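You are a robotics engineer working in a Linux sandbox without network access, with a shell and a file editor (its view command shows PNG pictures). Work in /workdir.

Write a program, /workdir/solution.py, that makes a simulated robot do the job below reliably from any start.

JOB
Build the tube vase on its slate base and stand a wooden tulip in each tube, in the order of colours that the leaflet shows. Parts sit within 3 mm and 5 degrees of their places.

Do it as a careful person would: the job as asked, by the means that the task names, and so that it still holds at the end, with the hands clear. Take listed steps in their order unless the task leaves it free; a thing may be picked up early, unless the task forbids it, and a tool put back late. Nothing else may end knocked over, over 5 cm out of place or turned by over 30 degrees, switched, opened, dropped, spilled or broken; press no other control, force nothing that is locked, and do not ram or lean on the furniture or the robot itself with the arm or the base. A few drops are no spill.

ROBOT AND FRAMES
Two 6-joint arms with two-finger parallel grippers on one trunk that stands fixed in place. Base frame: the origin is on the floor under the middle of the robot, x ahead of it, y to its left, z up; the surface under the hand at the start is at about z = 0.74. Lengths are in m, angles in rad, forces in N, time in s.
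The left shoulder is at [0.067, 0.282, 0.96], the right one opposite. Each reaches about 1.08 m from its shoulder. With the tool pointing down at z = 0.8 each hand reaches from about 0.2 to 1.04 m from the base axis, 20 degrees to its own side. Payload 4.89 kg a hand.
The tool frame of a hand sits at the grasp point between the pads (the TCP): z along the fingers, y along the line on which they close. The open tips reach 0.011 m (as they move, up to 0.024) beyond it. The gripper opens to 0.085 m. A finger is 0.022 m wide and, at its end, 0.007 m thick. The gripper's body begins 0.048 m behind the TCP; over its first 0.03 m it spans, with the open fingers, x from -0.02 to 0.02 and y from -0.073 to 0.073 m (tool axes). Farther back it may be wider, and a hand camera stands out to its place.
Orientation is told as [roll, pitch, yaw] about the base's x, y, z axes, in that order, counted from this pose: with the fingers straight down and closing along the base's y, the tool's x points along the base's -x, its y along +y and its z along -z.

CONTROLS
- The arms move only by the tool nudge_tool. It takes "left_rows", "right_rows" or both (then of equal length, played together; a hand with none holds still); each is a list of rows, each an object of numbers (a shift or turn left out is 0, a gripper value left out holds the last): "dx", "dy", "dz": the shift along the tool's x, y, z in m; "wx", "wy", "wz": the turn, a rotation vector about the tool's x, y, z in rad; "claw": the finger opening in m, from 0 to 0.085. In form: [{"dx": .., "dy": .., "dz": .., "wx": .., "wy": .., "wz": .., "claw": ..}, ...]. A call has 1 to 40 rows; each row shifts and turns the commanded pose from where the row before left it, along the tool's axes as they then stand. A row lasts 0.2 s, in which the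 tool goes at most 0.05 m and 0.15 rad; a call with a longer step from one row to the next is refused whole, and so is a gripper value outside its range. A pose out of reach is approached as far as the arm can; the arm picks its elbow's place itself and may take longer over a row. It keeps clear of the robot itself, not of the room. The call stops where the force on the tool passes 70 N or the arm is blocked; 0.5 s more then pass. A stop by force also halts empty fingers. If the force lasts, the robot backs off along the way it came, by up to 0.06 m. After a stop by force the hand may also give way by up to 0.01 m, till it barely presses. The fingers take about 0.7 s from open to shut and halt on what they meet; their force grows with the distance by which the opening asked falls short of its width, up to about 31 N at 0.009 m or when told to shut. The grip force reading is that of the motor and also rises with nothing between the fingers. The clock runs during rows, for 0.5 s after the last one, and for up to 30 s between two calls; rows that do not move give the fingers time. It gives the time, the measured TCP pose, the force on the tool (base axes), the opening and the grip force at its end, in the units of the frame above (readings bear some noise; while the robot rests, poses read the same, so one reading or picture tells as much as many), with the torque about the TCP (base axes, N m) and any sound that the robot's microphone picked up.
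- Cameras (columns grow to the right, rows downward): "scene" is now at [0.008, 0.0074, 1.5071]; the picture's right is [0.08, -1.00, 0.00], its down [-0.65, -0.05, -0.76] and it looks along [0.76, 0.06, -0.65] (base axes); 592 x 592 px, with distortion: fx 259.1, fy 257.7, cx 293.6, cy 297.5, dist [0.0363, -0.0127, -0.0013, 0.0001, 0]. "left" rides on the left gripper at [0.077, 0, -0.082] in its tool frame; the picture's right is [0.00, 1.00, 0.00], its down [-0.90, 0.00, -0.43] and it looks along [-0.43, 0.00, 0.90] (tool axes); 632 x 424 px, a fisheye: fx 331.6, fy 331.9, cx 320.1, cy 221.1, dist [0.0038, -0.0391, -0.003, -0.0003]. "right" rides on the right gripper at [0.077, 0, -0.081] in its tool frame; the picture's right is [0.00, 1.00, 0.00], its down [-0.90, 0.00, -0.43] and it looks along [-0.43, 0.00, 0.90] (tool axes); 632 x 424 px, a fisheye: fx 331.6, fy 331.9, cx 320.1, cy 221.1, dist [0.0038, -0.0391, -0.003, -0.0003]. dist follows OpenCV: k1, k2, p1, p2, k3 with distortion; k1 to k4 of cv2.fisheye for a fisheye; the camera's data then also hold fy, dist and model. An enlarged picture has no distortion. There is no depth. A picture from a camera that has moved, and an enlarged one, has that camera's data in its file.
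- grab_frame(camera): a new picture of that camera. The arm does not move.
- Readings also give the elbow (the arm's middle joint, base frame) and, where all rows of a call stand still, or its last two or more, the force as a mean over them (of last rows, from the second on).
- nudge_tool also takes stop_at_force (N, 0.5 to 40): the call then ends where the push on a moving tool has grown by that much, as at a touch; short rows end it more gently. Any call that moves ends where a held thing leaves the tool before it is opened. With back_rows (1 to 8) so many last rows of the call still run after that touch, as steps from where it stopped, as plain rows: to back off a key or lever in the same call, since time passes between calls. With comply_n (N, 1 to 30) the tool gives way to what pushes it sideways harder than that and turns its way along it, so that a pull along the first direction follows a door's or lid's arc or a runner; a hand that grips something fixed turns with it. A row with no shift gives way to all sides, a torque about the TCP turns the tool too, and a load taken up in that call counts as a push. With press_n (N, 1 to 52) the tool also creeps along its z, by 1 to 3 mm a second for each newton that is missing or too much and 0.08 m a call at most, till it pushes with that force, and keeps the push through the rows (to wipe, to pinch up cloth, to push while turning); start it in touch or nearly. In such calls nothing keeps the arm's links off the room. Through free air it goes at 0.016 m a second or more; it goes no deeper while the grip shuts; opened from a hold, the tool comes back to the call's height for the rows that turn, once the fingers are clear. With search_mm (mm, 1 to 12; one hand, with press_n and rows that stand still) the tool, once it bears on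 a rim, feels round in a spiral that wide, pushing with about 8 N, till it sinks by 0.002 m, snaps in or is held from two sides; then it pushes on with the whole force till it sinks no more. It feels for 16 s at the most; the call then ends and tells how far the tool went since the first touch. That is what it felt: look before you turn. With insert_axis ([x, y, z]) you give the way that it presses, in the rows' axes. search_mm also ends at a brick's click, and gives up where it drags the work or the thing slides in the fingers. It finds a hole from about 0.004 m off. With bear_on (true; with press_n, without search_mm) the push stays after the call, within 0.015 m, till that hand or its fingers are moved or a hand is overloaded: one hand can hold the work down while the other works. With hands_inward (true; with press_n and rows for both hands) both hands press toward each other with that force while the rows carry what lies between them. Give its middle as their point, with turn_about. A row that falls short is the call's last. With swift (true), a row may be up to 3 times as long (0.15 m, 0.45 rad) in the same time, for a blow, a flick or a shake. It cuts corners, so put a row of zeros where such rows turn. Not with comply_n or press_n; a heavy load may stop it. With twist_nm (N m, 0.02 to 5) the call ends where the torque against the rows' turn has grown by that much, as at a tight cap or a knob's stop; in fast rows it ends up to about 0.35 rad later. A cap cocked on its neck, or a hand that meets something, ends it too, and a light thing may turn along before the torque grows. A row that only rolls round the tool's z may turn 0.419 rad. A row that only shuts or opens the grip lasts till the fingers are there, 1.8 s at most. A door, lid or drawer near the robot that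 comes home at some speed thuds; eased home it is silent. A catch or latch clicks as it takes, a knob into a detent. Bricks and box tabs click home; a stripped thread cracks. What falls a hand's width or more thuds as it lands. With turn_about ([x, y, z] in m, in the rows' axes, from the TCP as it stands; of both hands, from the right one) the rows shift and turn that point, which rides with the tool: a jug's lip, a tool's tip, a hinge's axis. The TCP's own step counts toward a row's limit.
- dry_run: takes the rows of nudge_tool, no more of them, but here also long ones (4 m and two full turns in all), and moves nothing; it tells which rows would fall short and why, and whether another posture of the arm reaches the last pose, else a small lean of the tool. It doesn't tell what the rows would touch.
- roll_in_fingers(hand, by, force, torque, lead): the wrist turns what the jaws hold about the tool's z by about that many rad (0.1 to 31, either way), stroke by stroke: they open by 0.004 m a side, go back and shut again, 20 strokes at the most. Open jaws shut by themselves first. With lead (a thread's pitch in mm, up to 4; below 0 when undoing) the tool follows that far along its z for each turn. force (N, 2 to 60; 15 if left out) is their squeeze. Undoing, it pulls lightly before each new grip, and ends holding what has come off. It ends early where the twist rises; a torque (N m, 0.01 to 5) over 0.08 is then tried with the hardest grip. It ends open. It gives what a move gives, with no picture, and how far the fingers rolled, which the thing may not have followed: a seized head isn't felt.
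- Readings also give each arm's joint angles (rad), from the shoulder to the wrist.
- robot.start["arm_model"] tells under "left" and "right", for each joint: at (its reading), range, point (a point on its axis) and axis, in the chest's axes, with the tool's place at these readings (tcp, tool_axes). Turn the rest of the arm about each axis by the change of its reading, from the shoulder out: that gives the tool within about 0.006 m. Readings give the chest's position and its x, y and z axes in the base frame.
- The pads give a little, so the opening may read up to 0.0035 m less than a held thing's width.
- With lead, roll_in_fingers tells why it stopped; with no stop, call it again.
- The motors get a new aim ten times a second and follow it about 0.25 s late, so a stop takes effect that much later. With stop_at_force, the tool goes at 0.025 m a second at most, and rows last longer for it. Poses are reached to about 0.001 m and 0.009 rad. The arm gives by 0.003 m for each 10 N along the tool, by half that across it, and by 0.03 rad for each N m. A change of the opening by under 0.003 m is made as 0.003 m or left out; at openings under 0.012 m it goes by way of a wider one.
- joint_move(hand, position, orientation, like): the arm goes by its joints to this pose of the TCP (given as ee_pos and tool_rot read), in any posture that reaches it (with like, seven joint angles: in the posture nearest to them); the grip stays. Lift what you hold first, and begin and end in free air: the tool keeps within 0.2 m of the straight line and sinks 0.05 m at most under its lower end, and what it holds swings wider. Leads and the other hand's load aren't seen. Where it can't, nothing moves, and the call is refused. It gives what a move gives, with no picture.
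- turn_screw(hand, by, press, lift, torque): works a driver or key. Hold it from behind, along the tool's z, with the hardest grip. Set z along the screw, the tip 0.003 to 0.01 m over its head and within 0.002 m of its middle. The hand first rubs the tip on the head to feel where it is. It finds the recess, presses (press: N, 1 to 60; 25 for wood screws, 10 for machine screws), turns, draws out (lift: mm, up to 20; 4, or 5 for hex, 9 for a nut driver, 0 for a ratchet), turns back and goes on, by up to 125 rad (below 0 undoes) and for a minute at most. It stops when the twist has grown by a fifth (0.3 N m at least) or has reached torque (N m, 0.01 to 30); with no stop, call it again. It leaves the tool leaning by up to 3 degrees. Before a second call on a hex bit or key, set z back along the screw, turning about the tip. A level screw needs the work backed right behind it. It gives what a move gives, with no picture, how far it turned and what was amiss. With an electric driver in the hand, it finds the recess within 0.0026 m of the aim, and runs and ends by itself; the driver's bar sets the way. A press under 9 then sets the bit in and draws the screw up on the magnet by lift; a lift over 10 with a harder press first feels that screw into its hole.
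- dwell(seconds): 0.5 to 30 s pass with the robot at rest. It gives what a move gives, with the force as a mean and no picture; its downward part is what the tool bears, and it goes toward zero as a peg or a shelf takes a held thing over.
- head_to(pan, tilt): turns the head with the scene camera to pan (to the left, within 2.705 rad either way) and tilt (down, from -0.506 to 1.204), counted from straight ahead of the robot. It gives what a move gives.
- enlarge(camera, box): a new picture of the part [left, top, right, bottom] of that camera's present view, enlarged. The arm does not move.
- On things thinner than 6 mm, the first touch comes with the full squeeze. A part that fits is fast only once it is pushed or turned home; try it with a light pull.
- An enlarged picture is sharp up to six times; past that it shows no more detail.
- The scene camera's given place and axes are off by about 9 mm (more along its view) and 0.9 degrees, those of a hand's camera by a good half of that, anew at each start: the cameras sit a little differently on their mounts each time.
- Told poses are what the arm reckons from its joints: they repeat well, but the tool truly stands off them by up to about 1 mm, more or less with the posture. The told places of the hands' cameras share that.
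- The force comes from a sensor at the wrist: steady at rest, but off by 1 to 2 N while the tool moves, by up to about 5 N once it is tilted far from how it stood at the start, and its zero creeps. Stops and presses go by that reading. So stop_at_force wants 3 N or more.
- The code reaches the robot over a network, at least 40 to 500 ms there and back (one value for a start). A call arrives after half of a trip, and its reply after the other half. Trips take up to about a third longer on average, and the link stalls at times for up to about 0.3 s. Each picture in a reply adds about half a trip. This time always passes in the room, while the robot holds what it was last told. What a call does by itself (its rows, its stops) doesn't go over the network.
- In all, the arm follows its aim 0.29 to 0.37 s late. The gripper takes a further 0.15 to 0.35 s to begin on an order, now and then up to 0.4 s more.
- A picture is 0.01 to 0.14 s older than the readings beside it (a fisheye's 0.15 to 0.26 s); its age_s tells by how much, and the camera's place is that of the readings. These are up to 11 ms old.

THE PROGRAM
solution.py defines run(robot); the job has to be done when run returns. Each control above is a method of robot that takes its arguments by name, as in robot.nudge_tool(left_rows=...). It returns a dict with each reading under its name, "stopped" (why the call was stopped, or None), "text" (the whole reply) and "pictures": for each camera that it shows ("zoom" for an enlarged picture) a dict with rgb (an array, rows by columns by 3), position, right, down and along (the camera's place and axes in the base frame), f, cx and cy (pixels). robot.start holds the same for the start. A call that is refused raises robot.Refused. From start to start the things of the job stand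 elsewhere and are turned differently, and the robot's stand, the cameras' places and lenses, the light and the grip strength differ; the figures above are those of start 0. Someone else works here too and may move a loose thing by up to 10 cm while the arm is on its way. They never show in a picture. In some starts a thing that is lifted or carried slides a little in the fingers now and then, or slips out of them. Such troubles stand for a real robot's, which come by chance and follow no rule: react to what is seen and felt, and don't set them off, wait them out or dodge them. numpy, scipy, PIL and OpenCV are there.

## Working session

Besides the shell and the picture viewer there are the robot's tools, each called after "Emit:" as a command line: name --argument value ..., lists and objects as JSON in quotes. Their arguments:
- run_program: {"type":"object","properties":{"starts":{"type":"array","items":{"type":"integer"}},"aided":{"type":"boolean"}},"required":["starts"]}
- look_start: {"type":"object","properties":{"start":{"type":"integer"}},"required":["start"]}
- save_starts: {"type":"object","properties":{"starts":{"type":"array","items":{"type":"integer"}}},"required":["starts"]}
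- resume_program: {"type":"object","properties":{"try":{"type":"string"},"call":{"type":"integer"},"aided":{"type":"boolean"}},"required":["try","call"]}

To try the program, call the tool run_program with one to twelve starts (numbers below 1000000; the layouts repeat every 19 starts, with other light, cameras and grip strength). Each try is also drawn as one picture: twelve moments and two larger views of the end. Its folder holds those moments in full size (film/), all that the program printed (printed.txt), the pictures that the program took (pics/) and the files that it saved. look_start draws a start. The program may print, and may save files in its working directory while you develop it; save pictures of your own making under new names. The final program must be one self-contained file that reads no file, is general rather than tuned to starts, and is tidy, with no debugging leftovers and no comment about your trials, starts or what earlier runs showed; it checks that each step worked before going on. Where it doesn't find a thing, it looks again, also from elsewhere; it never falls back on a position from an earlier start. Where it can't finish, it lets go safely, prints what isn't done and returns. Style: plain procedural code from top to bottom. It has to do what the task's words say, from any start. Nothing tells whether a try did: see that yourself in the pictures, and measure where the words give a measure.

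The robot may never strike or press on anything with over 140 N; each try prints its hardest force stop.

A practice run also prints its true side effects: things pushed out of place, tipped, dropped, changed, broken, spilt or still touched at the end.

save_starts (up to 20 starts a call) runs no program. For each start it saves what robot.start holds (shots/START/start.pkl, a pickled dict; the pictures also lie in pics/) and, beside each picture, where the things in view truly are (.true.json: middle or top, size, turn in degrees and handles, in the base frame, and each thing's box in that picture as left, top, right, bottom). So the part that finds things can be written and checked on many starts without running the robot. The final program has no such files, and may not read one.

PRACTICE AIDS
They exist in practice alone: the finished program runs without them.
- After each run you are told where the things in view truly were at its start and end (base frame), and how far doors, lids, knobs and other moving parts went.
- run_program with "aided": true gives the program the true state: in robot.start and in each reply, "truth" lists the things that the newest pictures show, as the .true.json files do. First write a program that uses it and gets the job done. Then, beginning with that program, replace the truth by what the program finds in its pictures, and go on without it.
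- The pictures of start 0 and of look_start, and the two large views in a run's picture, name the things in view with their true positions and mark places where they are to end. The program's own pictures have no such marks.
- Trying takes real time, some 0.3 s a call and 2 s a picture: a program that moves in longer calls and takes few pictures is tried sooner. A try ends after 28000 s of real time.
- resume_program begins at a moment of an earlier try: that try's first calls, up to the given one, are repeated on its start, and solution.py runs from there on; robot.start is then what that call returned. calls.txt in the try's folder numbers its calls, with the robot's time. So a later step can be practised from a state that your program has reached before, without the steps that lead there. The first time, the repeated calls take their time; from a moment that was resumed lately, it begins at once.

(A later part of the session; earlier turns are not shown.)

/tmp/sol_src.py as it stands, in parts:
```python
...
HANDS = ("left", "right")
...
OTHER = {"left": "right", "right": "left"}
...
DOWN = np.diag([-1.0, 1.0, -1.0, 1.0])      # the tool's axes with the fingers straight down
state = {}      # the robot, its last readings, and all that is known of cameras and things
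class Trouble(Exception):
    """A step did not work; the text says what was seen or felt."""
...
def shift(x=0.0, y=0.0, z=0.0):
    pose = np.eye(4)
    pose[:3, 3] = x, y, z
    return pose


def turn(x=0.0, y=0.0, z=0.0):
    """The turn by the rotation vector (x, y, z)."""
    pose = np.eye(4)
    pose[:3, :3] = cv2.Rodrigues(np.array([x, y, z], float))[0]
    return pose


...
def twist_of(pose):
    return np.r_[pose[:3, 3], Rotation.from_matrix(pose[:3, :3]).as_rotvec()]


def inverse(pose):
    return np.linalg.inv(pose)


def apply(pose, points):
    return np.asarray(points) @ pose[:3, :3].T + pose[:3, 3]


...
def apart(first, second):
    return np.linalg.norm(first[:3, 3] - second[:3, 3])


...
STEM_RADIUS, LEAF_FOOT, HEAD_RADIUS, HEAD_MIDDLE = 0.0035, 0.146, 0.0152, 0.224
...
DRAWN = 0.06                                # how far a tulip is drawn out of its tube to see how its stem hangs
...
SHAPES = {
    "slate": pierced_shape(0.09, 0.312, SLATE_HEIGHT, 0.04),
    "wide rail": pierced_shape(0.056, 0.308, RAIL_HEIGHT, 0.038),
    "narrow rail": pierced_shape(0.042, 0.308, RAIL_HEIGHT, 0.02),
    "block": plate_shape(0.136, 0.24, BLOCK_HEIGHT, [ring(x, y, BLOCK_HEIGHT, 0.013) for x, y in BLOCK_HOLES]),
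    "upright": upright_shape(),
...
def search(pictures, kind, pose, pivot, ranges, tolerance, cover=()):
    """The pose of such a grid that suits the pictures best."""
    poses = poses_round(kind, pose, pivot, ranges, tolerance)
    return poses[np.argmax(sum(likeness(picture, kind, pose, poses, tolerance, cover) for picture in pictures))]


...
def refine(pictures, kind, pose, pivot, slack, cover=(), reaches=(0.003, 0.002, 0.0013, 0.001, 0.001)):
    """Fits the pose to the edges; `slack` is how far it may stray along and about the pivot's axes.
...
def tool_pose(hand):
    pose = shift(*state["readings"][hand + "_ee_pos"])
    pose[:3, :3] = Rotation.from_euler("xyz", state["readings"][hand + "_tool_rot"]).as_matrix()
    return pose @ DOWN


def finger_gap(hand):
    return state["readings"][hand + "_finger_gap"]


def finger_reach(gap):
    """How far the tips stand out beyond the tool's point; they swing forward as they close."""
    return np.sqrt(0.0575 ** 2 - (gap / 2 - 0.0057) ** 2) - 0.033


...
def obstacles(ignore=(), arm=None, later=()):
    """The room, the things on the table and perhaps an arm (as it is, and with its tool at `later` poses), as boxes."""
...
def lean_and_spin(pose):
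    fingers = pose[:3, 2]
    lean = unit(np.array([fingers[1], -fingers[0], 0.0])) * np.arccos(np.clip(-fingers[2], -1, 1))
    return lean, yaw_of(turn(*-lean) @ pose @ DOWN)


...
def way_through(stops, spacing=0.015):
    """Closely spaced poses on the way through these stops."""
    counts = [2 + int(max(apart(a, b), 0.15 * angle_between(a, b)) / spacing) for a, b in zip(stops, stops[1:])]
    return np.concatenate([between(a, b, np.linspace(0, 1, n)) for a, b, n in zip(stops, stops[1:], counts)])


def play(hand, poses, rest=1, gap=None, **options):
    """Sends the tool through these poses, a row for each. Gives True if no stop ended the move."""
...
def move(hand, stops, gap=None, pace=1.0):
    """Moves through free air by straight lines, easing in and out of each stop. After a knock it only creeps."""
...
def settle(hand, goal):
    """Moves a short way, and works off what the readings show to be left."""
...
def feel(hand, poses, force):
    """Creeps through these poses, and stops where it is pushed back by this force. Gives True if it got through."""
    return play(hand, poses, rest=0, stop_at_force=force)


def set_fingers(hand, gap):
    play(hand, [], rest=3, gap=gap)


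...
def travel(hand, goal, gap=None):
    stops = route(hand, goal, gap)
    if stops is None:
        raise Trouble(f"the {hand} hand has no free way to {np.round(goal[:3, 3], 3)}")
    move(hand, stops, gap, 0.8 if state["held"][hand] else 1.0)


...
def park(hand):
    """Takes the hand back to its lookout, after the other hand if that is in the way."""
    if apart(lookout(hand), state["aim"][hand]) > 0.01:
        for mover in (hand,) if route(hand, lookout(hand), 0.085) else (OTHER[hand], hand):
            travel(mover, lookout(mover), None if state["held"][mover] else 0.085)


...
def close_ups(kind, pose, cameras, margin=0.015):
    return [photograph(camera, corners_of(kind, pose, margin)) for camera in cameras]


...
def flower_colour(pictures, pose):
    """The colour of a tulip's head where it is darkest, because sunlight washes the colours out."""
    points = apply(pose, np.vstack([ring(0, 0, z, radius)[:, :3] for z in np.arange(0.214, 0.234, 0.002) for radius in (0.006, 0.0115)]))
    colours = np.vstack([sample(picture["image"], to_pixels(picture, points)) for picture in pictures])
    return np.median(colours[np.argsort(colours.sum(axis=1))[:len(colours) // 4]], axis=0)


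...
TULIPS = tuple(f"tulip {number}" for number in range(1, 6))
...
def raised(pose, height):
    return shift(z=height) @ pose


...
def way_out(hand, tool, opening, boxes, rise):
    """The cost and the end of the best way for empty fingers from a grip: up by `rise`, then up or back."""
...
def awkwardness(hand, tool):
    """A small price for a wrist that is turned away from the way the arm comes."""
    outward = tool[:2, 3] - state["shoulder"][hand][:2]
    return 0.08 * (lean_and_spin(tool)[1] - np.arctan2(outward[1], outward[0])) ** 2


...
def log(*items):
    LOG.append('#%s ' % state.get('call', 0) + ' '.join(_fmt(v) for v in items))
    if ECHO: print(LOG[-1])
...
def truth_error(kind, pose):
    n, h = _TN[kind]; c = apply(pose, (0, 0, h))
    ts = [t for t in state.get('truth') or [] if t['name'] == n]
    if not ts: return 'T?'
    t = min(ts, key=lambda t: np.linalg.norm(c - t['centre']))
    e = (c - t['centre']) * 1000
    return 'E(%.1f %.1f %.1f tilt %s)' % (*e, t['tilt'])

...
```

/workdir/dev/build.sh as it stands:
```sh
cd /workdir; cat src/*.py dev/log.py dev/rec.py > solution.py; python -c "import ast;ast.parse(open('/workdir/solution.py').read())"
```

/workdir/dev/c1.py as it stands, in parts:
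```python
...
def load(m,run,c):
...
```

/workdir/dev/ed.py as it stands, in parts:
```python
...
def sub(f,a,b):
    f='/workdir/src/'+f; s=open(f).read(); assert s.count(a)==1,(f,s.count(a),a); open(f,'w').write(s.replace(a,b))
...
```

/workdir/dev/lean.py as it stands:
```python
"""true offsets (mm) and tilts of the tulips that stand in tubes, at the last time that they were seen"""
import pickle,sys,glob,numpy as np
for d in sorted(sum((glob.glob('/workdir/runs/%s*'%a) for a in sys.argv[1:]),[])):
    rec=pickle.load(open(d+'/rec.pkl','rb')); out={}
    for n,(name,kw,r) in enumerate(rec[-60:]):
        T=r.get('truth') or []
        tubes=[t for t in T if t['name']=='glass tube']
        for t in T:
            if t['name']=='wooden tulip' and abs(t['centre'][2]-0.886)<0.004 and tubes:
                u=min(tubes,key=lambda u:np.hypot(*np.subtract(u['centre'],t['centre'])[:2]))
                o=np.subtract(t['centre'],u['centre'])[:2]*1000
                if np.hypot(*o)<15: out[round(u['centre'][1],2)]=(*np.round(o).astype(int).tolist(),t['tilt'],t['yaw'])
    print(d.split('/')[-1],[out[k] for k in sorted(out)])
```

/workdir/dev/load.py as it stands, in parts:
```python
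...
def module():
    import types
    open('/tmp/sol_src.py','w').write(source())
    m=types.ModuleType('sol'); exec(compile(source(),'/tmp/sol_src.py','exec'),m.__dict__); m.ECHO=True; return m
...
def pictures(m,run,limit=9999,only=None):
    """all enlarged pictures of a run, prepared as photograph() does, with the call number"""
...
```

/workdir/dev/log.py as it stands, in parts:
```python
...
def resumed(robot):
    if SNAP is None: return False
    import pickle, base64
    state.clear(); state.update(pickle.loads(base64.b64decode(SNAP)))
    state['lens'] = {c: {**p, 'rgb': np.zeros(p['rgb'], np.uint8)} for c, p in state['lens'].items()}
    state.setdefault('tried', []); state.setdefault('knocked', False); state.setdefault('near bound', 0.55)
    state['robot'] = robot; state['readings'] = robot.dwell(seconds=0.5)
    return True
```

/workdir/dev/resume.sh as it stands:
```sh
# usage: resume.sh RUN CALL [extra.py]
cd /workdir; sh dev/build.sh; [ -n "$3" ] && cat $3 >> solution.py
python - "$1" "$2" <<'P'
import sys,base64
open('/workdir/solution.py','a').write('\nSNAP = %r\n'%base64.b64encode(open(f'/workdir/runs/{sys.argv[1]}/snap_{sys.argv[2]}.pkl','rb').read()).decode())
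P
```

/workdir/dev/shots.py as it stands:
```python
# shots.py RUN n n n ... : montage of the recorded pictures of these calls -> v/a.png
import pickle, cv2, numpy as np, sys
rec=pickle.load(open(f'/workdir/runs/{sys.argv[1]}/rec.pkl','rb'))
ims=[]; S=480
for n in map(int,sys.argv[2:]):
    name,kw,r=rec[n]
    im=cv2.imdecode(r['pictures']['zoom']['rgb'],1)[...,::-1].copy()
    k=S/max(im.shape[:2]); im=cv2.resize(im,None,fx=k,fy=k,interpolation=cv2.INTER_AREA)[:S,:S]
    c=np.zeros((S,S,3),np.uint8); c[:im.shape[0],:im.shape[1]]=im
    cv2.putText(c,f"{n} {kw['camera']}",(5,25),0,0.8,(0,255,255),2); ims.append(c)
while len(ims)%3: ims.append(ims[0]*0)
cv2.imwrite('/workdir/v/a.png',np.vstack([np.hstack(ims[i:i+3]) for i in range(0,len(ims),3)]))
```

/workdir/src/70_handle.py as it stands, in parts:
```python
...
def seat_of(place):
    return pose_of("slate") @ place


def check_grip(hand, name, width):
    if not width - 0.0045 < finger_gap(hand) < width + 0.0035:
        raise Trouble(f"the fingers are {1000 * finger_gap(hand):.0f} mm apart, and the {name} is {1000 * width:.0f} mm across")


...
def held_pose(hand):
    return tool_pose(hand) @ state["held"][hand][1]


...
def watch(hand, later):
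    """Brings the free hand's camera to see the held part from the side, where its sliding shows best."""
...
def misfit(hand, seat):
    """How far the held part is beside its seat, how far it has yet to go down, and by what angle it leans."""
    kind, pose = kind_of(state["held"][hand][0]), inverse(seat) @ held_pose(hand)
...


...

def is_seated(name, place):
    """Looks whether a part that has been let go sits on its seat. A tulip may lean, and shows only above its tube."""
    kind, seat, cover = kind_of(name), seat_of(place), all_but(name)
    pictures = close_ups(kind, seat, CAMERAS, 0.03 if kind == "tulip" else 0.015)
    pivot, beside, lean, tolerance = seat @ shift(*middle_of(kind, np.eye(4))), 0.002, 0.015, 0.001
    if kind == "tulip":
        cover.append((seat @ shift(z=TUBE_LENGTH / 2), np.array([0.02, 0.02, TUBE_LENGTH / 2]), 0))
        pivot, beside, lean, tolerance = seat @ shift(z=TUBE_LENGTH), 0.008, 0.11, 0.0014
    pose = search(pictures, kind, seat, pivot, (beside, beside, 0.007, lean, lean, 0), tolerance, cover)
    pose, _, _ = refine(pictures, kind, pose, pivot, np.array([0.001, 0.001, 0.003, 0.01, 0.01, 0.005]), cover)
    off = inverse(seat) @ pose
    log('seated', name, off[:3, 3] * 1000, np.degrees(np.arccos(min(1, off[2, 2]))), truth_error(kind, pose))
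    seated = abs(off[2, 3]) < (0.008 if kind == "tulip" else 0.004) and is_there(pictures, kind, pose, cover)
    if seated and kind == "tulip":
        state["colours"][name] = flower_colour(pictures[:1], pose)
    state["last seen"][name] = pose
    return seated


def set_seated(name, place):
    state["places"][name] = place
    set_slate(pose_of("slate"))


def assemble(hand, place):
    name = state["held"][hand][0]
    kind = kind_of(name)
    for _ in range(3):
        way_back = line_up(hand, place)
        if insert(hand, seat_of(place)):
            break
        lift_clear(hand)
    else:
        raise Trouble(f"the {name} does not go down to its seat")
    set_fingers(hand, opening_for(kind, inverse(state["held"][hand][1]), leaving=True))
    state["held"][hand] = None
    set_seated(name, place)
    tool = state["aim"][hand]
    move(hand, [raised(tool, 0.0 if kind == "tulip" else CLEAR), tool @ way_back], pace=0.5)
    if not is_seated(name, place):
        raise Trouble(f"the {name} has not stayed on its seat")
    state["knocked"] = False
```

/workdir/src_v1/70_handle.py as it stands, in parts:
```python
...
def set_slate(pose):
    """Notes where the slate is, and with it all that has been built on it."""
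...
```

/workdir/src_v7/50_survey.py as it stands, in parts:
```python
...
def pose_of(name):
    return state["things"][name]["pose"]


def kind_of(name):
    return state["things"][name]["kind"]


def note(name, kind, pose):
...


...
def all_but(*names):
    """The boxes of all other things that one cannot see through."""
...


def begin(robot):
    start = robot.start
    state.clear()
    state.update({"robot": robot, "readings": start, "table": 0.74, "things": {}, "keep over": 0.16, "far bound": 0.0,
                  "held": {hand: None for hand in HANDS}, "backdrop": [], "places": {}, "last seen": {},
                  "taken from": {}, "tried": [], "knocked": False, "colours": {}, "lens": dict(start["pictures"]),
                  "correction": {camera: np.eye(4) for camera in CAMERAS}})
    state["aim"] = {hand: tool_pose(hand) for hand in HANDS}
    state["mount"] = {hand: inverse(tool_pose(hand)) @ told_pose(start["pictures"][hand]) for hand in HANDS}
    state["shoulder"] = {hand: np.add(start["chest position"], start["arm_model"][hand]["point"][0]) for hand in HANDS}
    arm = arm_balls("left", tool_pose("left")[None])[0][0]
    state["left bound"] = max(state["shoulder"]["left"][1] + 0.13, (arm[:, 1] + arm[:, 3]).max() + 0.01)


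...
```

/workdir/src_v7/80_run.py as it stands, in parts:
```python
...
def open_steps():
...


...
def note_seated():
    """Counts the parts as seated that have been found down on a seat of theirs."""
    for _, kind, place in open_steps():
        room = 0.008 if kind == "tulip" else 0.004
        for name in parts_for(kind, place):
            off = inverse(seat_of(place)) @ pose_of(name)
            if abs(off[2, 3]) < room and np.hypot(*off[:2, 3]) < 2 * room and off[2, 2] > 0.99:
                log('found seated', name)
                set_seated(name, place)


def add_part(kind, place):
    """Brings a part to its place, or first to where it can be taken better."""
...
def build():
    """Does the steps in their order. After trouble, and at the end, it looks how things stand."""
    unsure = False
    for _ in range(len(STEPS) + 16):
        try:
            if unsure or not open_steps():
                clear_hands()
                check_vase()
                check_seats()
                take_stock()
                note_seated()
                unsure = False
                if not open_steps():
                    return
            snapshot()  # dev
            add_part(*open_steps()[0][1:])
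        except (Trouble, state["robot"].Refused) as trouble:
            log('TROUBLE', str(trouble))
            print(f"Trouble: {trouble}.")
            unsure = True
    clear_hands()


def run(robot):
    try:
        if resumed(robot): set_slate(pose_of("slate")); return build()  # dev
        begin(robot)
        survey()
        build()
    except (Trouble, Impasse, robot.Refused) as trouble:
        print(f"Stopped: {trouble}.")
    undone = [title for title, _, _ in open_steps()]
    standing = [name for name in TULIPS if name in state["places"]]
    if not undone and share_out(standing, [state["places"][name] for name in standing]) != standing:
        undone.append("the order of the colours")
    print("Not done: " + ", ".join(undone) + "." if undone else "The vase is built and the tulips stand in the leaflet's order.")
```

```bash
cd /workdir; mv src/75_upright.py dev/exp_upright.py; cat > src/75_centre.py <<'P'
# ---------------------------------------------------------------------------------------------
# Setting a tulip in the middle of its tube. Let go by the stem, it slips till its foot is at the
# wall; set down by the head, its foot stays in the middle and it leans half as much.
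# ---------------------------------------------------------------------------------------------

HEAD_WIDTH, HEAD_OPENING = 0.033, 0.048     # the finger gap on a tulip's head, and round it


def head_of(pose):
    return apply(pose, (0, 0, HEAD_MIDDLE))


def best_head_grip(name, seat):
    """The hand, the grip in the tulip's frame and the stand-off pose that leave the most room among the heads as they lean."""
    for other in set(TULIPS) & set(state["places"]):
        note(other, "tulip", state["last seen"][other])
    pose, boxes, options = pose_of(name), obstacles([name]), [(np.inf, None, None, None)]
    set_slate(pose_of("slate"))
    for hand, lean, spin in itertools.product(HANDS, (0.3, 0.5, 0.7, 0.9, 1.1), np.arange(-1.5, 1.6, 0.25)):
        held_at = turn(z=spin) @ shift(z=HEAD_MIDDLE) @ turn(y=-lean) @ DOWN @ shift(z=0.012 - finger_reach(HEAD_WIDTH))
        cost, stand_off = way_out(hand, seat @ held_at, HEAD_OPENING, boxes, DRAWN)
        cost += way_out(hand, pose @ held_at, HEAD_OPENING, boxes, DRAWN)[0] + awkwardness(hand, seat @ held_at)
        options.append((cost + 0.5 * abs(lean - 0.7) + 0.3 * (hand == "right"), hand, held_at, stand_off))
    log('head grip', [(o[0], o[1], o[1] and lean_and_spin(seat @ o[2])) for o in [min(options, key=lambda option: option[0])]])
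    return min(options, key=lambda option: option[0])[1:]


def take_by_head(name, hand, held_at, seat):
    """Shuts the fingers on a standing tulip's head, a little toward the tube's axis so that they cannot lever it on the rim."""
    pose = state["last seen"][name]
    beside = (head_of(pose) - head_of(seat)) * (1, 1, 0)
    tool = shift(*head_of(seat) + 0.75 * beside - head_of(pose)) @ pose @ held_at
    settle(hand, raised(tool, DRAWN))
    if not feel(hand, way_through([raised(tool, DRAWN), tool], 0.005), 5) and apart(tool_pose(hand), tool) > 0.003:
        raise Trouble(f"the fingers met something on their way down to the head of the {name}")
    set_fingers(hand, 0.0)
    log('head gap', finger_gap(hand), state["readings"][hand + "_grip_force"], state["readings"][hand + "_wrist_force"], (tool_pose(hand) - tool)[:3, 3] * 1000)
    try:
        check_grip(hand, f"head of the {name}", HEAD_WIDTH)
    except Trouble:
        set_fingers(hand, HEAD_OPENING)
        raise
    head = apply(inverse(tool_pose(hand)), head_of(seat) + beside) * (1, 0, 1)
    state["held"][hand] = (name, shift(*head - head_of(inverse(held_at))) @ inverse(held_at))


def hang_plumb(hand, seat):
    """Looks how the stem hangs from the fingers, and brings it onto the axis of the tube."""
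    name = state["held"][hand][0]
    pose = fit_stem(close_ups("stem", held_pose(hand), HANDS), held_pose(hand), all_but(name))
    log('hang', twist_of(inverse(held_pose(hand) @ shift(z=HEAD_MIDDLE)) @ pose @ shift(z=HEAD_MIDDLE)) * 1000, (inverse(seat) @ pose)[:3, 2:].T * 1000, truth_error("tulip", pose))
    state["held"][hand] = (name, inverse(tool_pose(hand)) @ pose)
    settle(hand, raised(seat, DRAWN) @ inverse(state["held"][hand][1]))


def set_down_by_head(hand, seat):
    """Lowers the tulip till its foot touches, anew if the readings show the foot beside the middle, and lets go."""
    last = seat @ inverse(state["held"][hand][1])
    for attempt in range(4):
        if finger_gap(hand) < HEAD_WIDTH / 2:
            break
        if attempt:
            state["aim"][hand] = tool_pose(hand)
            play(hand, [raised(last, misfit(hand, seat)[1] + 0.004)])
        feel(hand, way_through([state["aim"][hand], last], 0.003), 4)
        log('set', (inverse(seat) @ held_pose(hand))[:3, 2:].T * 1000, state["readings"][hand + "_wrist_force"], bool(state["readings"]["stopped"]))
        if misfit(hand, seat)[0] < 0.0012:
            break
    state["held"][hand] = None
    set_fingers(hand, HEAD_OPENING)


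def centre(name):
    """Draws a tulip part way out of its tube and sets it down again. Gives True if its foot is then seen in the middle."""
    place = state["places"][name]
    seat = seat_of(place)
    hand, held_at, stand_off = best_head_grip(name, seat)
    if hand is None:
        return False
    park(OTHER[hand])
    travel(hand, stand_off, HEAD_OPENING)
    check_seated(name, place)
    take_by_head(name, hand, held_at, seat)
    try:
        move(hand, [raised(state["aim"][hand], 0.015), raised(seat, DRAWN) @ inverse(state["held"][hand][1])], pace=0.3)
        watch(hand, [seat @ held_at, stand_off])
        for _ in range(2):
            hang_plumb(hand, seat)
    finally:
        set_down_by_head(hand, seat)
    move(hand, [raised(state["aim"][hand], DRAWN), stand_off], pace=0.4)
    check_seated(name, place)
    log('RESULT', name, (inverse(seat) @ state["last seen"][name])[:3, 2:].T * 1000, truth_error("tulip", state["last seen"][name]))
    return np.hypot(*(inverse(seat) @ state["last seen"][name])[:2, 3]) < 0.003


def centre_tulips():
    """Gives up to three tries to each standing tulip that is not known to be in the middle of its tube."""
    for name in list(state["off centre"]):
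        while name in state["places"] and state["off centre"].get(name, 3) < 3:
            state["off centre"][name] += 1
            if centre(name):
                del state["off centre"][name]


P
cat > /tmp/e.py <<'P'
from ed import *
sub('70_handle.py','''def is_seated(name, place):''','''def fit_stem(pictures, pose, cover):
    """A tulip's pose set right by its stem alone, whose two straight edges tell its lean best."""
    pivot = pose @ shift(z=HEAD_MIDDLE)
    pose = search(pictures, "stem", pose, pivot, (0.004, 0.004, 0, 0.06, 0.06, 0), 0.0006, cover)
    return refine(pictures, "stem", pose, pivot, np.array([0.003, 0.003, 0, 0.05, 0.05, 0]), cover, (0.001, 0.0007, 0.0005, 0.0005))[0]


def is_seated(name, place):''')
sub('70_handle.py','''        state["colours"][name] = flower_colour(pictures[:1], pose)
    state["last seen"][name] = pose
    return seated
''','''        state["colours"][name] = flower_colour(pictures[:1], pose)
        state["last seen"][name] = fit_stem(pictures, pose, all_but(name))
    return seated


def check_seated(name, place):
    if not is_seated(name, place):
        raise Trouble(f"the {name} has not stayed on its seat")
''')
sub('70_handle.py','''    state["places"][name] = place
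    set_slate(pose_of("slate"))
''','''    state["places"][name] = place
    if kind_of(name) == "tulip":
        state["off centre"][name] = 0
    set_slate(pose_of("slate"))
''')
sub('70_handle.py','''    if not is_seated(name, place):
        raise Trouble(f"the {name} has not stayed on its seat")
    state["knocked"] = False''','''    check_seated(name, place)
    state["knocked"] = False''')
sub('50_survey.py','''"knocked": False, "colours": {},''','''"knocked": False, "colours": {}, "off centre": {},''')
sub('80_run.py','''                log('found seated', name)
''','''                log('found seated', name)
                state["last seen"][name] = pose_of(name)
''')
sub('80_run.py','''                unsure = False
                if not open_steps():
                    return
''','''                centre_tulips()
                unsure = False
                if not open_steps():
                    break
''')
sub('80_run.py','''            add_part(*open_steps()[0][1:])
''','''            add_part(*open_steps()[0][1:])
            centre_tulips()
''')
sub('80_run.py','''    print("Not done: "''','''    undone += [f"the foot of {name} in the middle of its tube" for name in standing if name in state["off centre"]]
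    print("Not done: "''')
P
cd dev; PYTHONPATH=. python /tmp/e.py; sed -i "s/state.setdefault('tried', \[\]);/state.setdefault('tried', []); state.setdefault('off centre', {});/" rec.py; cd ..; grep -n '"last seen"' src/*.py; grep -n "def set_slate" -A8 src/*.py; grep -n "def check_vase" -A22 src/*.py; sed -n 40,52p src/50_survey.py
```

```text
src/50_survey.py:23:    state["last seen"][name] = pose
src/50_survey.py:41:                  "held": {hand: None for hand in HANDS}, "backdrop": [], "places": {}, "last seen": {},
src/58_stock.py:60:    pose = seek(kind, state["last seen"][name])
src/70_handle.py:270:        state["last seen"][name] = fit_stem(pictures, pose, all_but(name))
src/75_centre.py:16:        note(other, "tulip", state["last seen"][other])
src/75_centre.py:30:    pose = state["last seen"][name]
src/75_centre.py:93:    log('RESULT', name, (inverse(seat) @ state["last seen"][name])[:3, 2:].T * 1000, truth_error("tulip", state["last seen"][name]))
src/75_centre.py:94:    return np.hypot(*(inverse(seat) @ state["last seen"][name])[:2, 3]) < 0.003
src/80_run.py:148:                state["last seen"][name] = pose_of(name)
src/58_stock.py:10:def set_slate(pose):
src/58_stock.py-11-    """Notes where the slate is, and with it all that has been built on it."""
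src/58_stock.py-12-    note("slate", "slate", pose)
src/58_stock.py-13-    for name, place in state["places"].items():
src/58_stock.py-14-        note(name, kind_of(name), pose @ place)
src/58_stock.py-15-    built = [(kind_of(name), place) for name, place in state["places"].items() if kind_of(name) not in ("tube", "tulip")]
src/58_stock.py-16-    built.append(("slate", np.eye(4)))
src/58_stock.py-17-    SHAPES["vase"] = {
src/58_stock.py-18-        "edges": np.vstack([np.c_[apply(place, SHAPES[kind]["edges"][:, :3]), SHAPES[kind]["edges"][:, 3:] @ place[:3, :3].T]
src/58_stock.py:78:def check_vase():
src/58_stock.py-79-    """Looks whether the vase still stands where it did, and finds it again if not."""
src/58_stock.py-80-    if pose_of("slate") is not None and not spot(CAMERAS, "slate", 0.004):
src/58_stock.py-81-        lose("slate", "slate", pose_of("slate"))
src/58_stock.py-82-        for name in state["places"]:
src/58_stock.py-83-            note(name, kind_of(name), None)
src/58_stock.py-84-    if pose_of("slate") is None:
src/58_stock.py-85-        find_again("slate")
src/58_stock.py-86-
src/58_stock.py-87-
src/58_stock.py-88-def take_stock():
src/58_stock.py-89-    """Looks whether each loose thing still is where it was, and finds those again that are not."""
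src/58_stock.py-90-    for name in ("wide rail", "narrow rail", *UPRIGHTS, *TUBES, *TULIPS):
src/58_stock.py-91-        if name not in state["places"] and pose_of(name) is not None and not spot(CAMERAS, name, 0.004):
src/58_stock.py-92-            lose(name, kind_of(name), pose_of(name))
src/58_stock.py-93-    find_lost()
src/58_stock.py-94-    set_backdrop()
src/58_stock.py-95-
src/58_stock.py-96-
src/58_stock.py-97-def calibrate_cameras():
src/58_stock.py-98-    """Gives True if the pictures of each hand's camera agree with each other once it is calibrated."""
src/58_stock.py-99-    slate, block = pose_of("slate")[:3, 3], pose_of("block")[:3, 3]
src/58_stock.py-100-    pictures = [photograph("scene", patch(slate - (0.1, 0, 0), 0.2, 0.2, 0.03)),
    state.update({"robot": robot, "readings": start, "table": 0.74, "things": {}, "keep over": 0.16, "far bound": 0.0,
                  "held": {hand: None for hand in HANDS}, "backdrop": [], "places": {}, "last seen": {},
                  "taken from": {}, "tried": [], "knocked": False, "colours": {}, "off centre": {}, "lens": dict(start["pictures"]),
                  "correction": {camera: np.eye(4) for camera in CAMERAS}})
    state["aim"] = {hand: tool_pose(hand) for hand in HANDS}
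    state["mount"] = {hand: inverse(tool_pose(hand)) @ told_pose(start["pictures"][hand]) for hand in HANDS}
    state["shoulder"] = {hand: np.add(start["chest position"], start["arm_model"][hand]["point"][0]) for hand in HANDS}
    arm = arm_balls("left", tool_pose("left")[None])[0][0]
    state["left bound"] = max(state["shoulder"]["left"][1] + 0.13, (arm[:, 1] + arm[:, 3]).max() + 0.01)


def turn_head(pan, tilt):
    state["robot"].head_to(pan=pan, tilt=tilt)
```

```bash
cd /workdir; sh dev/resume.sh 040_start143 421
```

```text
(no output)
```

Emit:
resume_program --try "040_start143" --call 421 --aided true

```text
start 143: the program ran to its end; ended at 774 s after 39 calls; force stops 0; side effects: none; picture: runs/047_start143/film.png
truly, at the start (base frame, m): slate base middle [0.793, 0.011, 0.752], turned -96.0 degrees; oak upright middle [0.733, -0.255, 0.822], turned -90.0 degrees; oak upright middle [0.733, -0.335, 0.822], turned -90.0 degrees; wide rail middle [0.601, -0.044, 0.746], turned -86.0 degrees; narrow rail middle [0.692, 0.007, 0.746], turned -91.0 degrees; glass tube middle [0.908, -0.362, 0.809], turned 52.0 degrees; wooden tulip middle [0.747, 0.322, 0.77], turned -88.0 degrees; glass tube middle [0.892, -0.064, 0.809], turned 2.0 degrees; wooden tulip middle [0.75, 0.222, 0.77], turned -88.0 degrees; glass tube middle [0.885, -0.277, 0.809], turned -21.0 degrees; wooden tulip middle [0.743, 0.422, 0.77], turned -88.0 degrees; glass tube middle [0.922, -0.153, 0.809], turned 84.0 degrees; wooden tulip middle [0.749, 0.272, 0.77], turned -88.0 degrees; glass tube middle [0.561, -0.258, 0.809], turned -95.0 degrees; wooden tulip middle [0.745, 0.372, 0.77], turned -88.0 degrees; tulip rest middle [0.744, 0.323, 0.756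], turned -88.0 degrees
truly, at the end (base frame, m): slate base middle [0.793, 0.011, 0.752], turned -96.0 degrees; oak upright middle [0.78, -0.122, 0.814], turned -96.0 degrees; oak upright middle [0.807, 0.145, 0.814], turned -96.0 degrees; wide rail middle [0.794, 0.012, 0.806], turned -96.0 degrees; narrow rail middle [0.794, 0.012, 0.866], turned -96.0 degrees; glass tube middle [0.799, 0.06, 0.827], turned 107.0 degrees; wooden tulip middle [0.747, 0.322, 0.77], turned -88.0 degrees; glass tube middle [0.785, -0.084, 0.827], turned 42.0 degrees; wooden tulip middle [0.75, 0.222, 0.77], turned -88.0 degrees; glass tube middle [0.794, 0.011, 0.827], turned 20.0 degrees; wooden tulip middle [0.743, 0.422, 0.77], turned -88.0 degrees; glass tube middle [0.803, 0.108, 0.827], turned 138.0 degrees; wooden tulip middle [0.749, 0.272, 0.77], turned -88.0 degrees; glass tube middle [0.789, -0.036, 0.827], turned -116.0 degrees; wooden tulip middle [0.784, -0.08, 0.886], turned -81.0 degrees; tube block middle [0.765, -0.315, 0.756], turned -90.0 degrees
CRASH KeyError: 'off centre'
```

```bash
cd /workdir; grep "head g\|hang\|set \|RESULT\|TROUBLE\|Error" runs/047_start143/log.txt | cut -c1-200; python dev/lean.py 047
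```

```text
KeyError: 'off centre'
047_start143 [(-1, 4, 4, -81.0)]
```

```bash
cd /workdir; sed -i "s/state.setdefault('tried', \[\]);/state.setdefault('tried', []); state.setdefault('off centre', {});/" dev/log.py; grep -c "off centre" dev/log.py; sh dev/resume.sh 040_start143 421
```

```text
1
```

Emit:
resume_program --try "040_start143" --call 421 --aided true

```text
start 143: the program ran to its end; ended at 1481 s after 446 calls; force stops 0; side effects: none; picture: runs/048_start143/film.png
truly, at the start (base frame, m): slate base middle [0.793, 0.011, 0.752], turned -96.0 degrees; oak upright middle [0.733, -0.255, 0.822], turned -90.0 degrees; oak upright middle [0.733, -0.335, 0.822], turned -90.0 degrees; wide rail middle [0.601, -0.044, 0.746], turned -86.0 degrees; narrow rail middle [0.692, 0.007, 0.746], turned -91.0 degrees; glass tube middle [0.908, -0.362, 0.809], turned 52.0 degrees; wooden tulip middle [0.747, 0.322, 0.77], turned -88.0 degrees; glass tube middle [0.892, -0.064, 0.809], turned 2.0 degrees; wooden tulip middle [0.75, 0.222, 0.77], turned -88.0 degrees; glass tube middle [0.885, -0.277, 0.809], turned -21.0 degrees; wooden tulip middle [0.743, 0.422, 0.77], turned -88.0 degrees; glass tube middle [0.922, -0.153, 0.809], turned 84.0 degrees; wooden tulip middle [0.749, 0.272, 0.77], turned -88.0 degrees; glass tube middle [0.561, -0.258, 0.809], turned -95.0 degrees; wooden tulip middle [0.745, 0.372, 0.77], turned -88.0 degrees; tulip rest middle [0.744, 0.323, 0.756], turned -88.0 degrees
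truly, at the end (base frame, m): slate base middle [0.793, 0.011, 0.752], turned -96.0 degrees; oak upright middle [0.78, -0.122, 0.814], turned -96.0 degrees; oak upright middle [0.807, 0.145, 0.814], turned -96.0 degrees; wide rail middle [0.794, 0.012, 0.806], turned -96.0 degrees; narrow rail middle [0.794, 0.012, 0.866], turned -96.0 degrees; glass tube middle [0.799, 0.06, 0.827], turned 107.0 degrees; wooden tulip middle [0.802, 0.112, 0.887], turned -110.0 degrees; glass tube middle [0.785, -0.084, 0.827], turned 42.0 degrees; wooden tulip middle [0.801, 0.063, 0.886], turned -69.0 degrees; glass tube middle [0.794, 0.011, 0.827], turned 20.0 degrees; wooden tulip middle [0.792, 0.015, 0.886], turned -119.0 degrees; glass tube middle [0.803, 0.108, 0.827], turned 138.0 degrees; wooden tulip middle [0.793, -0.04, 0.886], turned -98.0 degrees; glass tube middle [0.789, -0.036, 0.827], turned -116.0 degrees; wooden tulip middle [0.787, -0.089, 0.886], turned -82.0 degrees; dipping dish middle [0.676, -0.516, 0.756], turned 180.0 degrees
```

```bash
cd /workdir; grep "head g\|hang\|set \|RESULT\|TROUBLE\|Error" runs/048_start143/log.txt | cut -c1-200; python dev/lean.py 048
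```

```text
#43 head grip ((6.461e-06 left ([-0.394 -0.578 0] -0.598)))
#54 head gap 0.0321 25 [0.1 -0.9 0.6] [0.3972 -0.2551 -0.2394]
#58 hang [0.922 0.18 -0.0013 10.69 15.06 -0.0295] [[9.309 -13.86 999.9] [-0.4954 2.321 60.17]] E(0.1 2.4 0.1 tilt 0)
#64 hang [-1.153 0.5553 0.0027 -6.363 -10.74 0.0438] [[-12.77 9.193 999.9] [1.892 -1.469 59.07]] E(-0.4 2.6 -0.0 tilt 1)
#69 set [[-2.98 2.096 1000] [0.9622 0.1081 0.5861]] [0.4 -0.5 0.1] False
#74 RESULT tulip 5 [[35.03 -32.02 998.9] [1.377 -0.5118 1.286]] E(1.6 1.9 1.0 tilt 2)
#116 head grip ((0.02365 left ([-0.6226 -0.3191 0] -1.097)))
#127 head gap 0.0321 25.8 [0.2 -0.6 0.7] [-0.1329 -0.3234 -0.4507]
#131 hang [0.2666 -0.3643 -0.0003 11.52 -9.938 -0.0448] [[-7.344 -9.269 999.9] [1.598 1.268 59.37]] E(0.9 2.4 0.4 tilt 1)
#137 hang [-1.053 2.015 0.0093 -17.33 -11.37 0.0023] [[-10.02 17.26 999.8] [1.087 -1.723 60.43]] E(1.1 2.8 0.4 tilt 1)
#142 set [[0.403 1.373 1000] [-0.7438 -0.7059 0.6224]] [0.3 -0.9 0.1] False
#147 RESULT tulip 2 [[47.83 -14.65 998.7] [0.4336 -1.771 0.5317]] E(1.2 2.1 0.4 tilt 3)
#186 head grip ((0.02841 left ([-0.6226 -0.3189 0] -1.097)))
#197 head gap 0.0321 24.6 [-0.2 -0.6 0.1] [-0.0849 -0.1855 0.4635]
#201 hang [2.331 -3.887 0.0211 39.43 29.15 0.0781] [[29.32 -35.21 998.9] [-4.128 4.178 60.55]] E(1.1 2.4 -0.5 tilt 1)
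#207 hang [0.5853 -0.003 0.0085 4.139 3.979 -0.0187] [[0.444 -5.744 1000] [0.6289 1.138 59.92]] E(1.3 2.0 0.0 tilt 1)
#212 set [[0.395 2.521 1000] [0.1683 -0.7911 0.2071]] [-0.8 -0.8 2.7] False
#217 RESULT tulip 4 [[-13.5 55.46 998.4] [1.999 -3.763 0.1367]] E(1.1 1.7 0.0 tilt 4)
#217 head grip ((0.02833 left ([-0.6226 -0.3189 0] -1.097)))
#228 head gap 0.0321 24.8 [-0.6 -0.4 0] [0.6304 -0.2813 0.0526]
#232 hang [1.359 -1.972 0.0346 24.64 22.73 -0.0537] [[13.03 -30.25 999.5] [-1.258 4.656 60.32]] E(1.0 1.5 0.3 tilt 0)
#238 hang [0.363 -0.2839 0.0067 2.972 1.544 0.0121] [[2.856 0.7792 1000] [-0.7248 -0.7684 60.25]] E(1.1 2.0 0.3 tilt 2)
#243 set [[2.856 0.7827 1000] [-0.4883 0.3505 0.3533]] [0 -0.2 -0.3] False
#248 RESULT tulip 4 [[26.99 0.1377 999.6] [-3.08 4.222 0.4346]] E(1.2 2.8 0.5 tilt 3)
#248 head grip ((0.02833 left ([-0.6226 -0.3189 0] -1.097)))
#259 head gap 0.0321 25 [0.1 -0.4 -0.2] [0.1623 0.6608 1.034]
#263 hang [1.583 -2.143 0.0202 27.66 19.05 -0.0463] [[16.82 -24.97 999.5] [-2.04 4.782 61.13]] E(0.8 2.3 0.2 tilt 0)
#269 hang [-0.0736 0.3101 -0.0001 -1.546 0.1624 -0.0002] [[5.872 7.535 1000] [-1.844 -1.49 59.52]] E(1.4 2.2 -0.4 tilt 2)
#274 set [[-1.303 -1.888 1000] [0.3879 0.4455 0.4806]] [-0.3 -0.4 -0.3] False
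#279 RESULT tulip 4 [[15.21 -6.452 999.9] [-2.504 5.215 0.2116]] E(0.3 3.1 0.3 tilt 3)
#321 head grip ((0.1062 left ([-0.6996 0.0191 0] -1.597)))
#332 head gap 0.0316 25 [-0.5 -0.6 0] [0.6468 0.0702 0.2345]
#336 hang [0.788 -1.266 0.0009 11.72 7.998 0.0536] [[10.97 -9.387 999.9] [-0.9056 0.5784 60.13]] E(1.3 1.6 0.3 tilt 1)
#342 hang [-0.3737 -0.019 0.0057 -0.7491 -0.7461 0.001] [[1.448 7.828 1000] [-1.631 -1.177 60.36]] E(0.4 2.1 0.5 tilt 1)
#347 set [[1.959 0.8466 1000] [0.3091 0.338 0.4016]] [-0.6 -1.2 1.9] False
#352 RESULT tulip 1 [[35.68 30.2 998.9] [0.5619 0.787 -0.0207]] E(1.2 2.3 -0.0 tilt 3)
#390 head grip ((0.07584 left ([-0.6824 -0.1549 0] -1.347)))
#401 head gap 0.0321 25.3 [-0.2 -0.6 0] [0.1855 -0.0049 1.048]
#405 hang [0.1054 0.2236 0.0139 3.407 -7.797 0.0605] [[-8.51 -3.287 1000] [1.432 0.7294 60.95]] E(1.5 2.2 0.1 tilt 0)
#411 hang [-0.1312 0.0344 0 0.4144 -0.1824 -0] [[-0.7757 6.272 1000] [-0.3613 -1.551 60.17]] E(0.6 2.2 0.3 tilt 1)
#416 set [[-0.7757 6.272 1000] [0.3734 -2.491 0.4737]] [-0.2 -0.7 -0.3] False
#418 set [[-0.7703 -3.232 1000] [0.4868 0.6456 0.427]] [-0.2 -0.7 -0.2] False
#423 RESULT tulip 3 [[11 36.5 999.3] [0.606 1.087 -0.6946]] E(1.6 2.4 -1.7 tilt 3)
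048_start143 [(2, -5, 2, -82.0), (4, -4, 3, -98.0), (-2, 4, 3, -119.0), (2, 3, 3, -69.0), (-1, 4, 3, -110.0)]
```

```bash
cd /workdir; python dev/shots.py 048_start143 231 232 63 64 136 137
```

```text
(no output)
```

View /workdir/v/a.png

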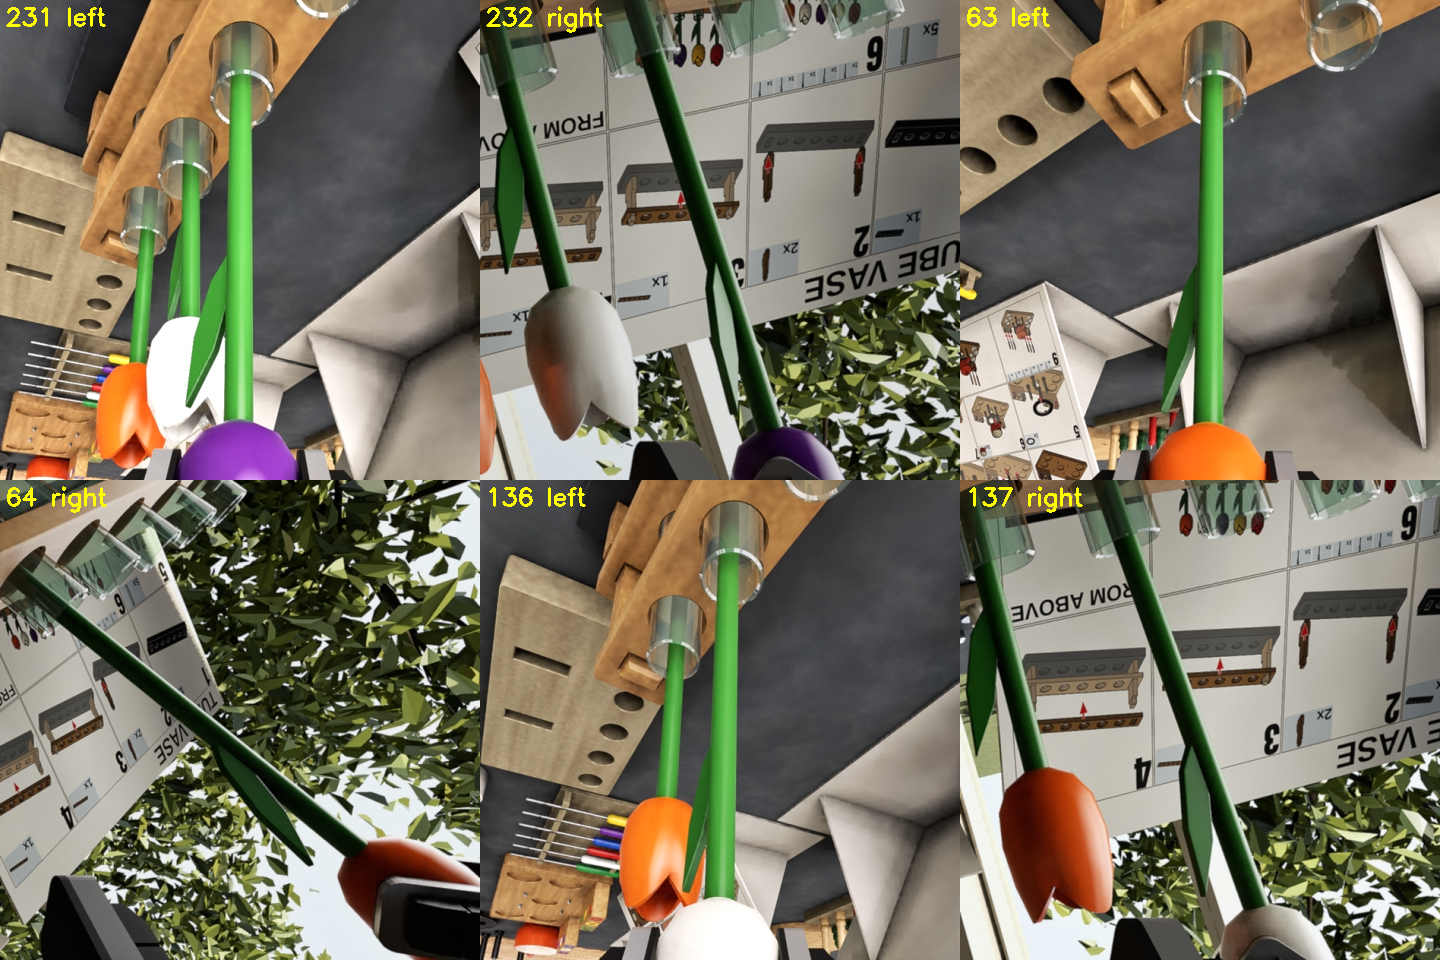

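```bash
cd /workdir/dev; cat > u7.py <<'P'
import re,pickle,sys
from load import *
m=module(); m.ECHO=False
def stem(lo,hi): m.SHAPES['stem']={'edges':np.zeros((0,6)),'profile':[((.004,lo),(.004,hi),0.001)],'boxes':np.array([[0,0,0.14,0,0,0.056,.004]])}
def fit(P,pose,cover,two):
    piv=pose@m.shift(z=0.224)
    pose=m.search(P,'stem',pose,piv,(0.004,0.004,0,0.06,0.06,0),0.0006,cover)
    if two:
        pose=m.search(P,'stem',pose,pose@m.shift(z=0.12),(0.001,0.001,0,0.035,0.035,0),0.00025,cover)
    return m.refine(P,'stem',pose,piv,np.array([0.003,0.003,0,0.05,0.05,0]),cover,(0.001,0.0007,0.0005,0.0005))[:2]
for run in sys.argv[1:]:
    L=[int(g[1]) for g in (re.match(r'#(\d+) hang',l) for l in open(f'/workdir/runs/{run}/log.txt')) if g]
    ps={p['call']:p for p in pictures(m,run,999,[n-k for n in L for k in range(2)])}
    st=pickle.load(open(f'/workdir/runs/{run}/state.pkl','rb')); m.state.update(st)
    slate=m.pose_of('slate')
    for n in L:
        P=[ps.pop(n-k) for k in (1,0)]
        t=max([t for t in P[-1]['truth'] if t['name']=='wooden tulip'],key=lambda t:t['centre'][2])
        seat=min([slate@m.shift(0,y,0.021) for y in m.HOLES],key=lambda s:np.hypot(*(s[:2,3]-t['centre'][:2])))
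        cover=m.all_but(*m.TULIPS); out=[]
        for lo,hi,two in ((0.085,0.196,0),(0.085,0.196,1),(0.078,0.146,0)):
            stem(lo,hi); q,sh=fit(P,m.raised(seat,0.06),cover,two); o=m.inverse(seat)@q
            out.append('lean %5.1f %5.1f (%.1f) foot %4.1f %4.1f sh %.2f'%(*o[:2,2]*1000,np.degrees(np.arccos(o[2,2])),*o[:2,3]*1000,sh))
        print(n,t['tilt'],'|',' | '.join(out),flush=True)
P
(OMP_NUM_THREADS=1 timeout 570 python u7.py 048_start143 > /tmp/a.txt &  OMP_NUM_THREADS=1 timeout 570 python u7.py 046_start143 > /tmp/b.txt; wait); cat /tmp/a.txt /tmp/b.txt
```

```text
58 0 | lean  -2.5  -7.5 (0.5) foot  0.2  2.6 sh 0.94 | lean  -2.6  -7.6 (0.5) foot  0.2  2.6 sh 0.94 | lean  -2.8  -6.6 (0.4) foot  0.3  2.5 sh 1.00
64 1 | lean -13.1   9.0 (0.9) foot  1.4 -0.5 sh 0.93 | lean -13.1   9.0 (0.9) foot  1.4 -0.5 sh 0.93 | lean -12.5  10.5 (0.9) foot  1.3 -0.6 sh 1.00
131 1 | lean -18.0   6.6 (1.1) foot  6.4 -5.5 sh 0.84 | lean -18.2   6.5 (1.1) foot  6.4 -5.4 sh 0.84 | lean -14.9   8.7 (1.0) foot  5.9 -5.7 sh 0.86
137 1 | lean -10.0  15.9 (1.1) foot  4.7 -6.6 sh 0.84 | lean -10.0  16.0 (1.1) foot  4.7 -6.6 sh 0.85 | lean  -9.6  15.3 (1.0) foot  0.3  0.1 sh 0.99
201 1 | lean  30.2 -36.7 (2.7) foot -5.4  5.4 sh 0.87 | lean  19.3 -19.2 (1.6) foot -4.3  3.7 sh 0.95 | lean  17.7 -18.5 (1.5) foot -4.1  3.6 sh 0.98
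207 1 | lean  -1.4  -3.1 (0.2) foot -0.4  2.0 sh 0.89 | lean -11.7  13.2 (1.0) foot  0.7  0.3 sh 0.94 | lean -10.9  13.1 (1.0) foot  0.6  0.3 sh 0.98
232 0 | lean   2.8 -14.0 (0.8) foot -1.4  4.1 sh 0.94 | lean   2.6 -13.8 (0.8) foot -1.4  4.1 sh 0.94 | lean   2.8 -15.1 (0.9) foot -1.4  4.3 sh 0.98
238 2 | lean   1.2   2.7 (0.2) foot -1.8  0.2 sh 0.88 | lean  -8.7  18.6 (1.2) foot -0.8 -1.4 sh 0.94 | lean  -7.0  21.8 (1.3) foot  3.3 -8.5 sh 0.81
263 0 | lean  15.6 -23.1 (1.6) foot -3.2  5.7 sh 0.86 | lean   5.5  -7.3 (0.5) foot -2.2  4.2 sh 0.94 | lean   7.1  -5.1 (0.5) foot  1.9 -2.8 sh 0.81
269 2 | lean  -4.2  23.0 (1.3) foot -2.0 -1.9 sh 0.94 | lean  -4.1  23.1 (1.3) foot -2.0 -1.9 sh 0.94 | lean  -1.5  26.8 (1.5) foot  2.0 -9.0 sh 0.81
336 1 | lean  10.9  -9.6 (0.8) foot -2.7  1.5 sh 0.98 | lean  10.9  -9.6 (0.8) foot -2.7  1.5 sh 0.98 | lean   4.9  -8.4 (0.6) foot -2.0  1.3 sh 0.98
342 1 | lean   1.4   7.8 (0.5) foot -3.4 -0.3 sh 0.96 | lean   1.4   7.7 (0.4) foot -3.4 -0.3 sh 0.96 | lean   3.0   9.2 (0.6) foot -3.6 -0.5 sh 0.98
405 0 | lean  -8.7  -3.3 (0.5) foot -1.0  1.6 sh 0.96 | lean  -8.6  -3.3 (0.5) foot -1.0  1.6 sh 0.96 | lean  -5.3  -3.6 (0.4) foot -1.4  1.6 sh 0.99
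411 1 | lean  -0.8   6.0 (0.3) foot -2.8 -0.7 sh 0.95 | lean  -0.9   6.1 (0.4) foot -2.8 -0.7 sh 0.95 | lean   2.2   5.1 (0.3) foot -3.2 -0.6 sh 0.99
55 1 | lean   2.5 -11.1 (0.7) foot  1.7  1.7 sh 0.92 | lean  -9.7  -4.0 (0.6) foot  3.0  1.0 sh 0.93 | lean  -9.1  -4.7 (0.6) foot  2.9  1.1 sh 1.00
61 1 | lean  18.8  -0.5 (1.1) foot -3.1  0.2 sh 0.92 | lean   7.1   6.2 (0.5) foot -1.9 -0.5 sh 0.92 | lean   7.7   6.8 (0.6) foot -2.0 -0.6 sh 1.00
93 1 | lean  13.9  -7.8 (0.9) foot -4.0  2.2 sh 0.99 | lean  13.9  -7.8 (0.9) foot -3.9  2.2 sh 0.99 | lean  16.3  -6.0 (1.0) foot -4.2  2.0 sh 1.00
99 1 | lean   3.7   8.0 (0.5) foot -1.1 -1.4 sh 0.99 | lean   3.6   7.9 (0.5) foot -1.0 -1.4 sh 0.99 | lean   7.2  10.3 (0.7) foot -1.4 -1.6 sh 1.00
141 1 | lean -26.6   6.3 (1.6) foot  5.9 -1.1 sh 0.97 | lean -26.6   6.2 (1.6) foot  5.9 -1.1 sh 0.97 | lean -26.2   8.4 (1.6) foot  5.8 -1.3 sh 0.99
144 1 | lean   0.9  -0.7 (0.1) foot -0.2 -0.3 sh 0.98 | lean   0.9  -0.7 (0.1) foot -0.2 -0.3 sh 0.98 | lean   2.8   1.5 (0.2) foot -0.4 -0.5 sh 1.00
172 1 | lean -12.9 -25.5 (1.6) foot  5.6  5.0 sh 0.95 | lean -13.0 -25.5 (1.6) foot  5.7  5.0 sh 0.95 | lean -12.3 -25.5 (1.6) foot  5.6  5.0 sh 0.99
178 0 | lean  14.9  -7.3 (1.0) foot -2.1  0.7 sh 0.90 | lean   0.1   1.2 (0.1) foot -0.6 -0.2 sh 0.95 | lean   0.9   1.3 (0.1) foot -0.7 -0.2 sh 1.00
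210 1 | lean  -4.8  14.7 (0.9) foot  0.2 -2.2 sh 0.97 | lean  -4.7  14.8 (0.9) foot  0.2 -2.2 sh 0.97 | lean  -2.5  17.0 (1.0) foot -0.0 -2.4 sh 0.99
216 0 | lean  -4.3   0.1 (0.2) foot  1.1  0.8 sh 0.98 | lean  -4.2   0.0 (0.2) foot  1.1  0.8 sh 0.98 | lean  -2.3   0.6 (0.1) foot  1.0  0.7 sh 1.00
248 2 | lean  29.3  -8.1 (1.7) foot -4.2  1.0 sh 0.95 | lean  29.3  -8.1 (1.7) foot -4.2  1.0 sh 0.95 | lean  30.1  -7.5 (1.8) foot -4.3  0.9 sh 1.00
254 1 | lean -11.2  13.0 (1.0) foot  2.0 -2.3 sh 0.87 | lean   0.9   6.0 (0.3) foot -0.2 -1.0 sh 0.95 | lean   2.3   6.9 (0.4) foot -0.3 -1.1 sh 1.00
```

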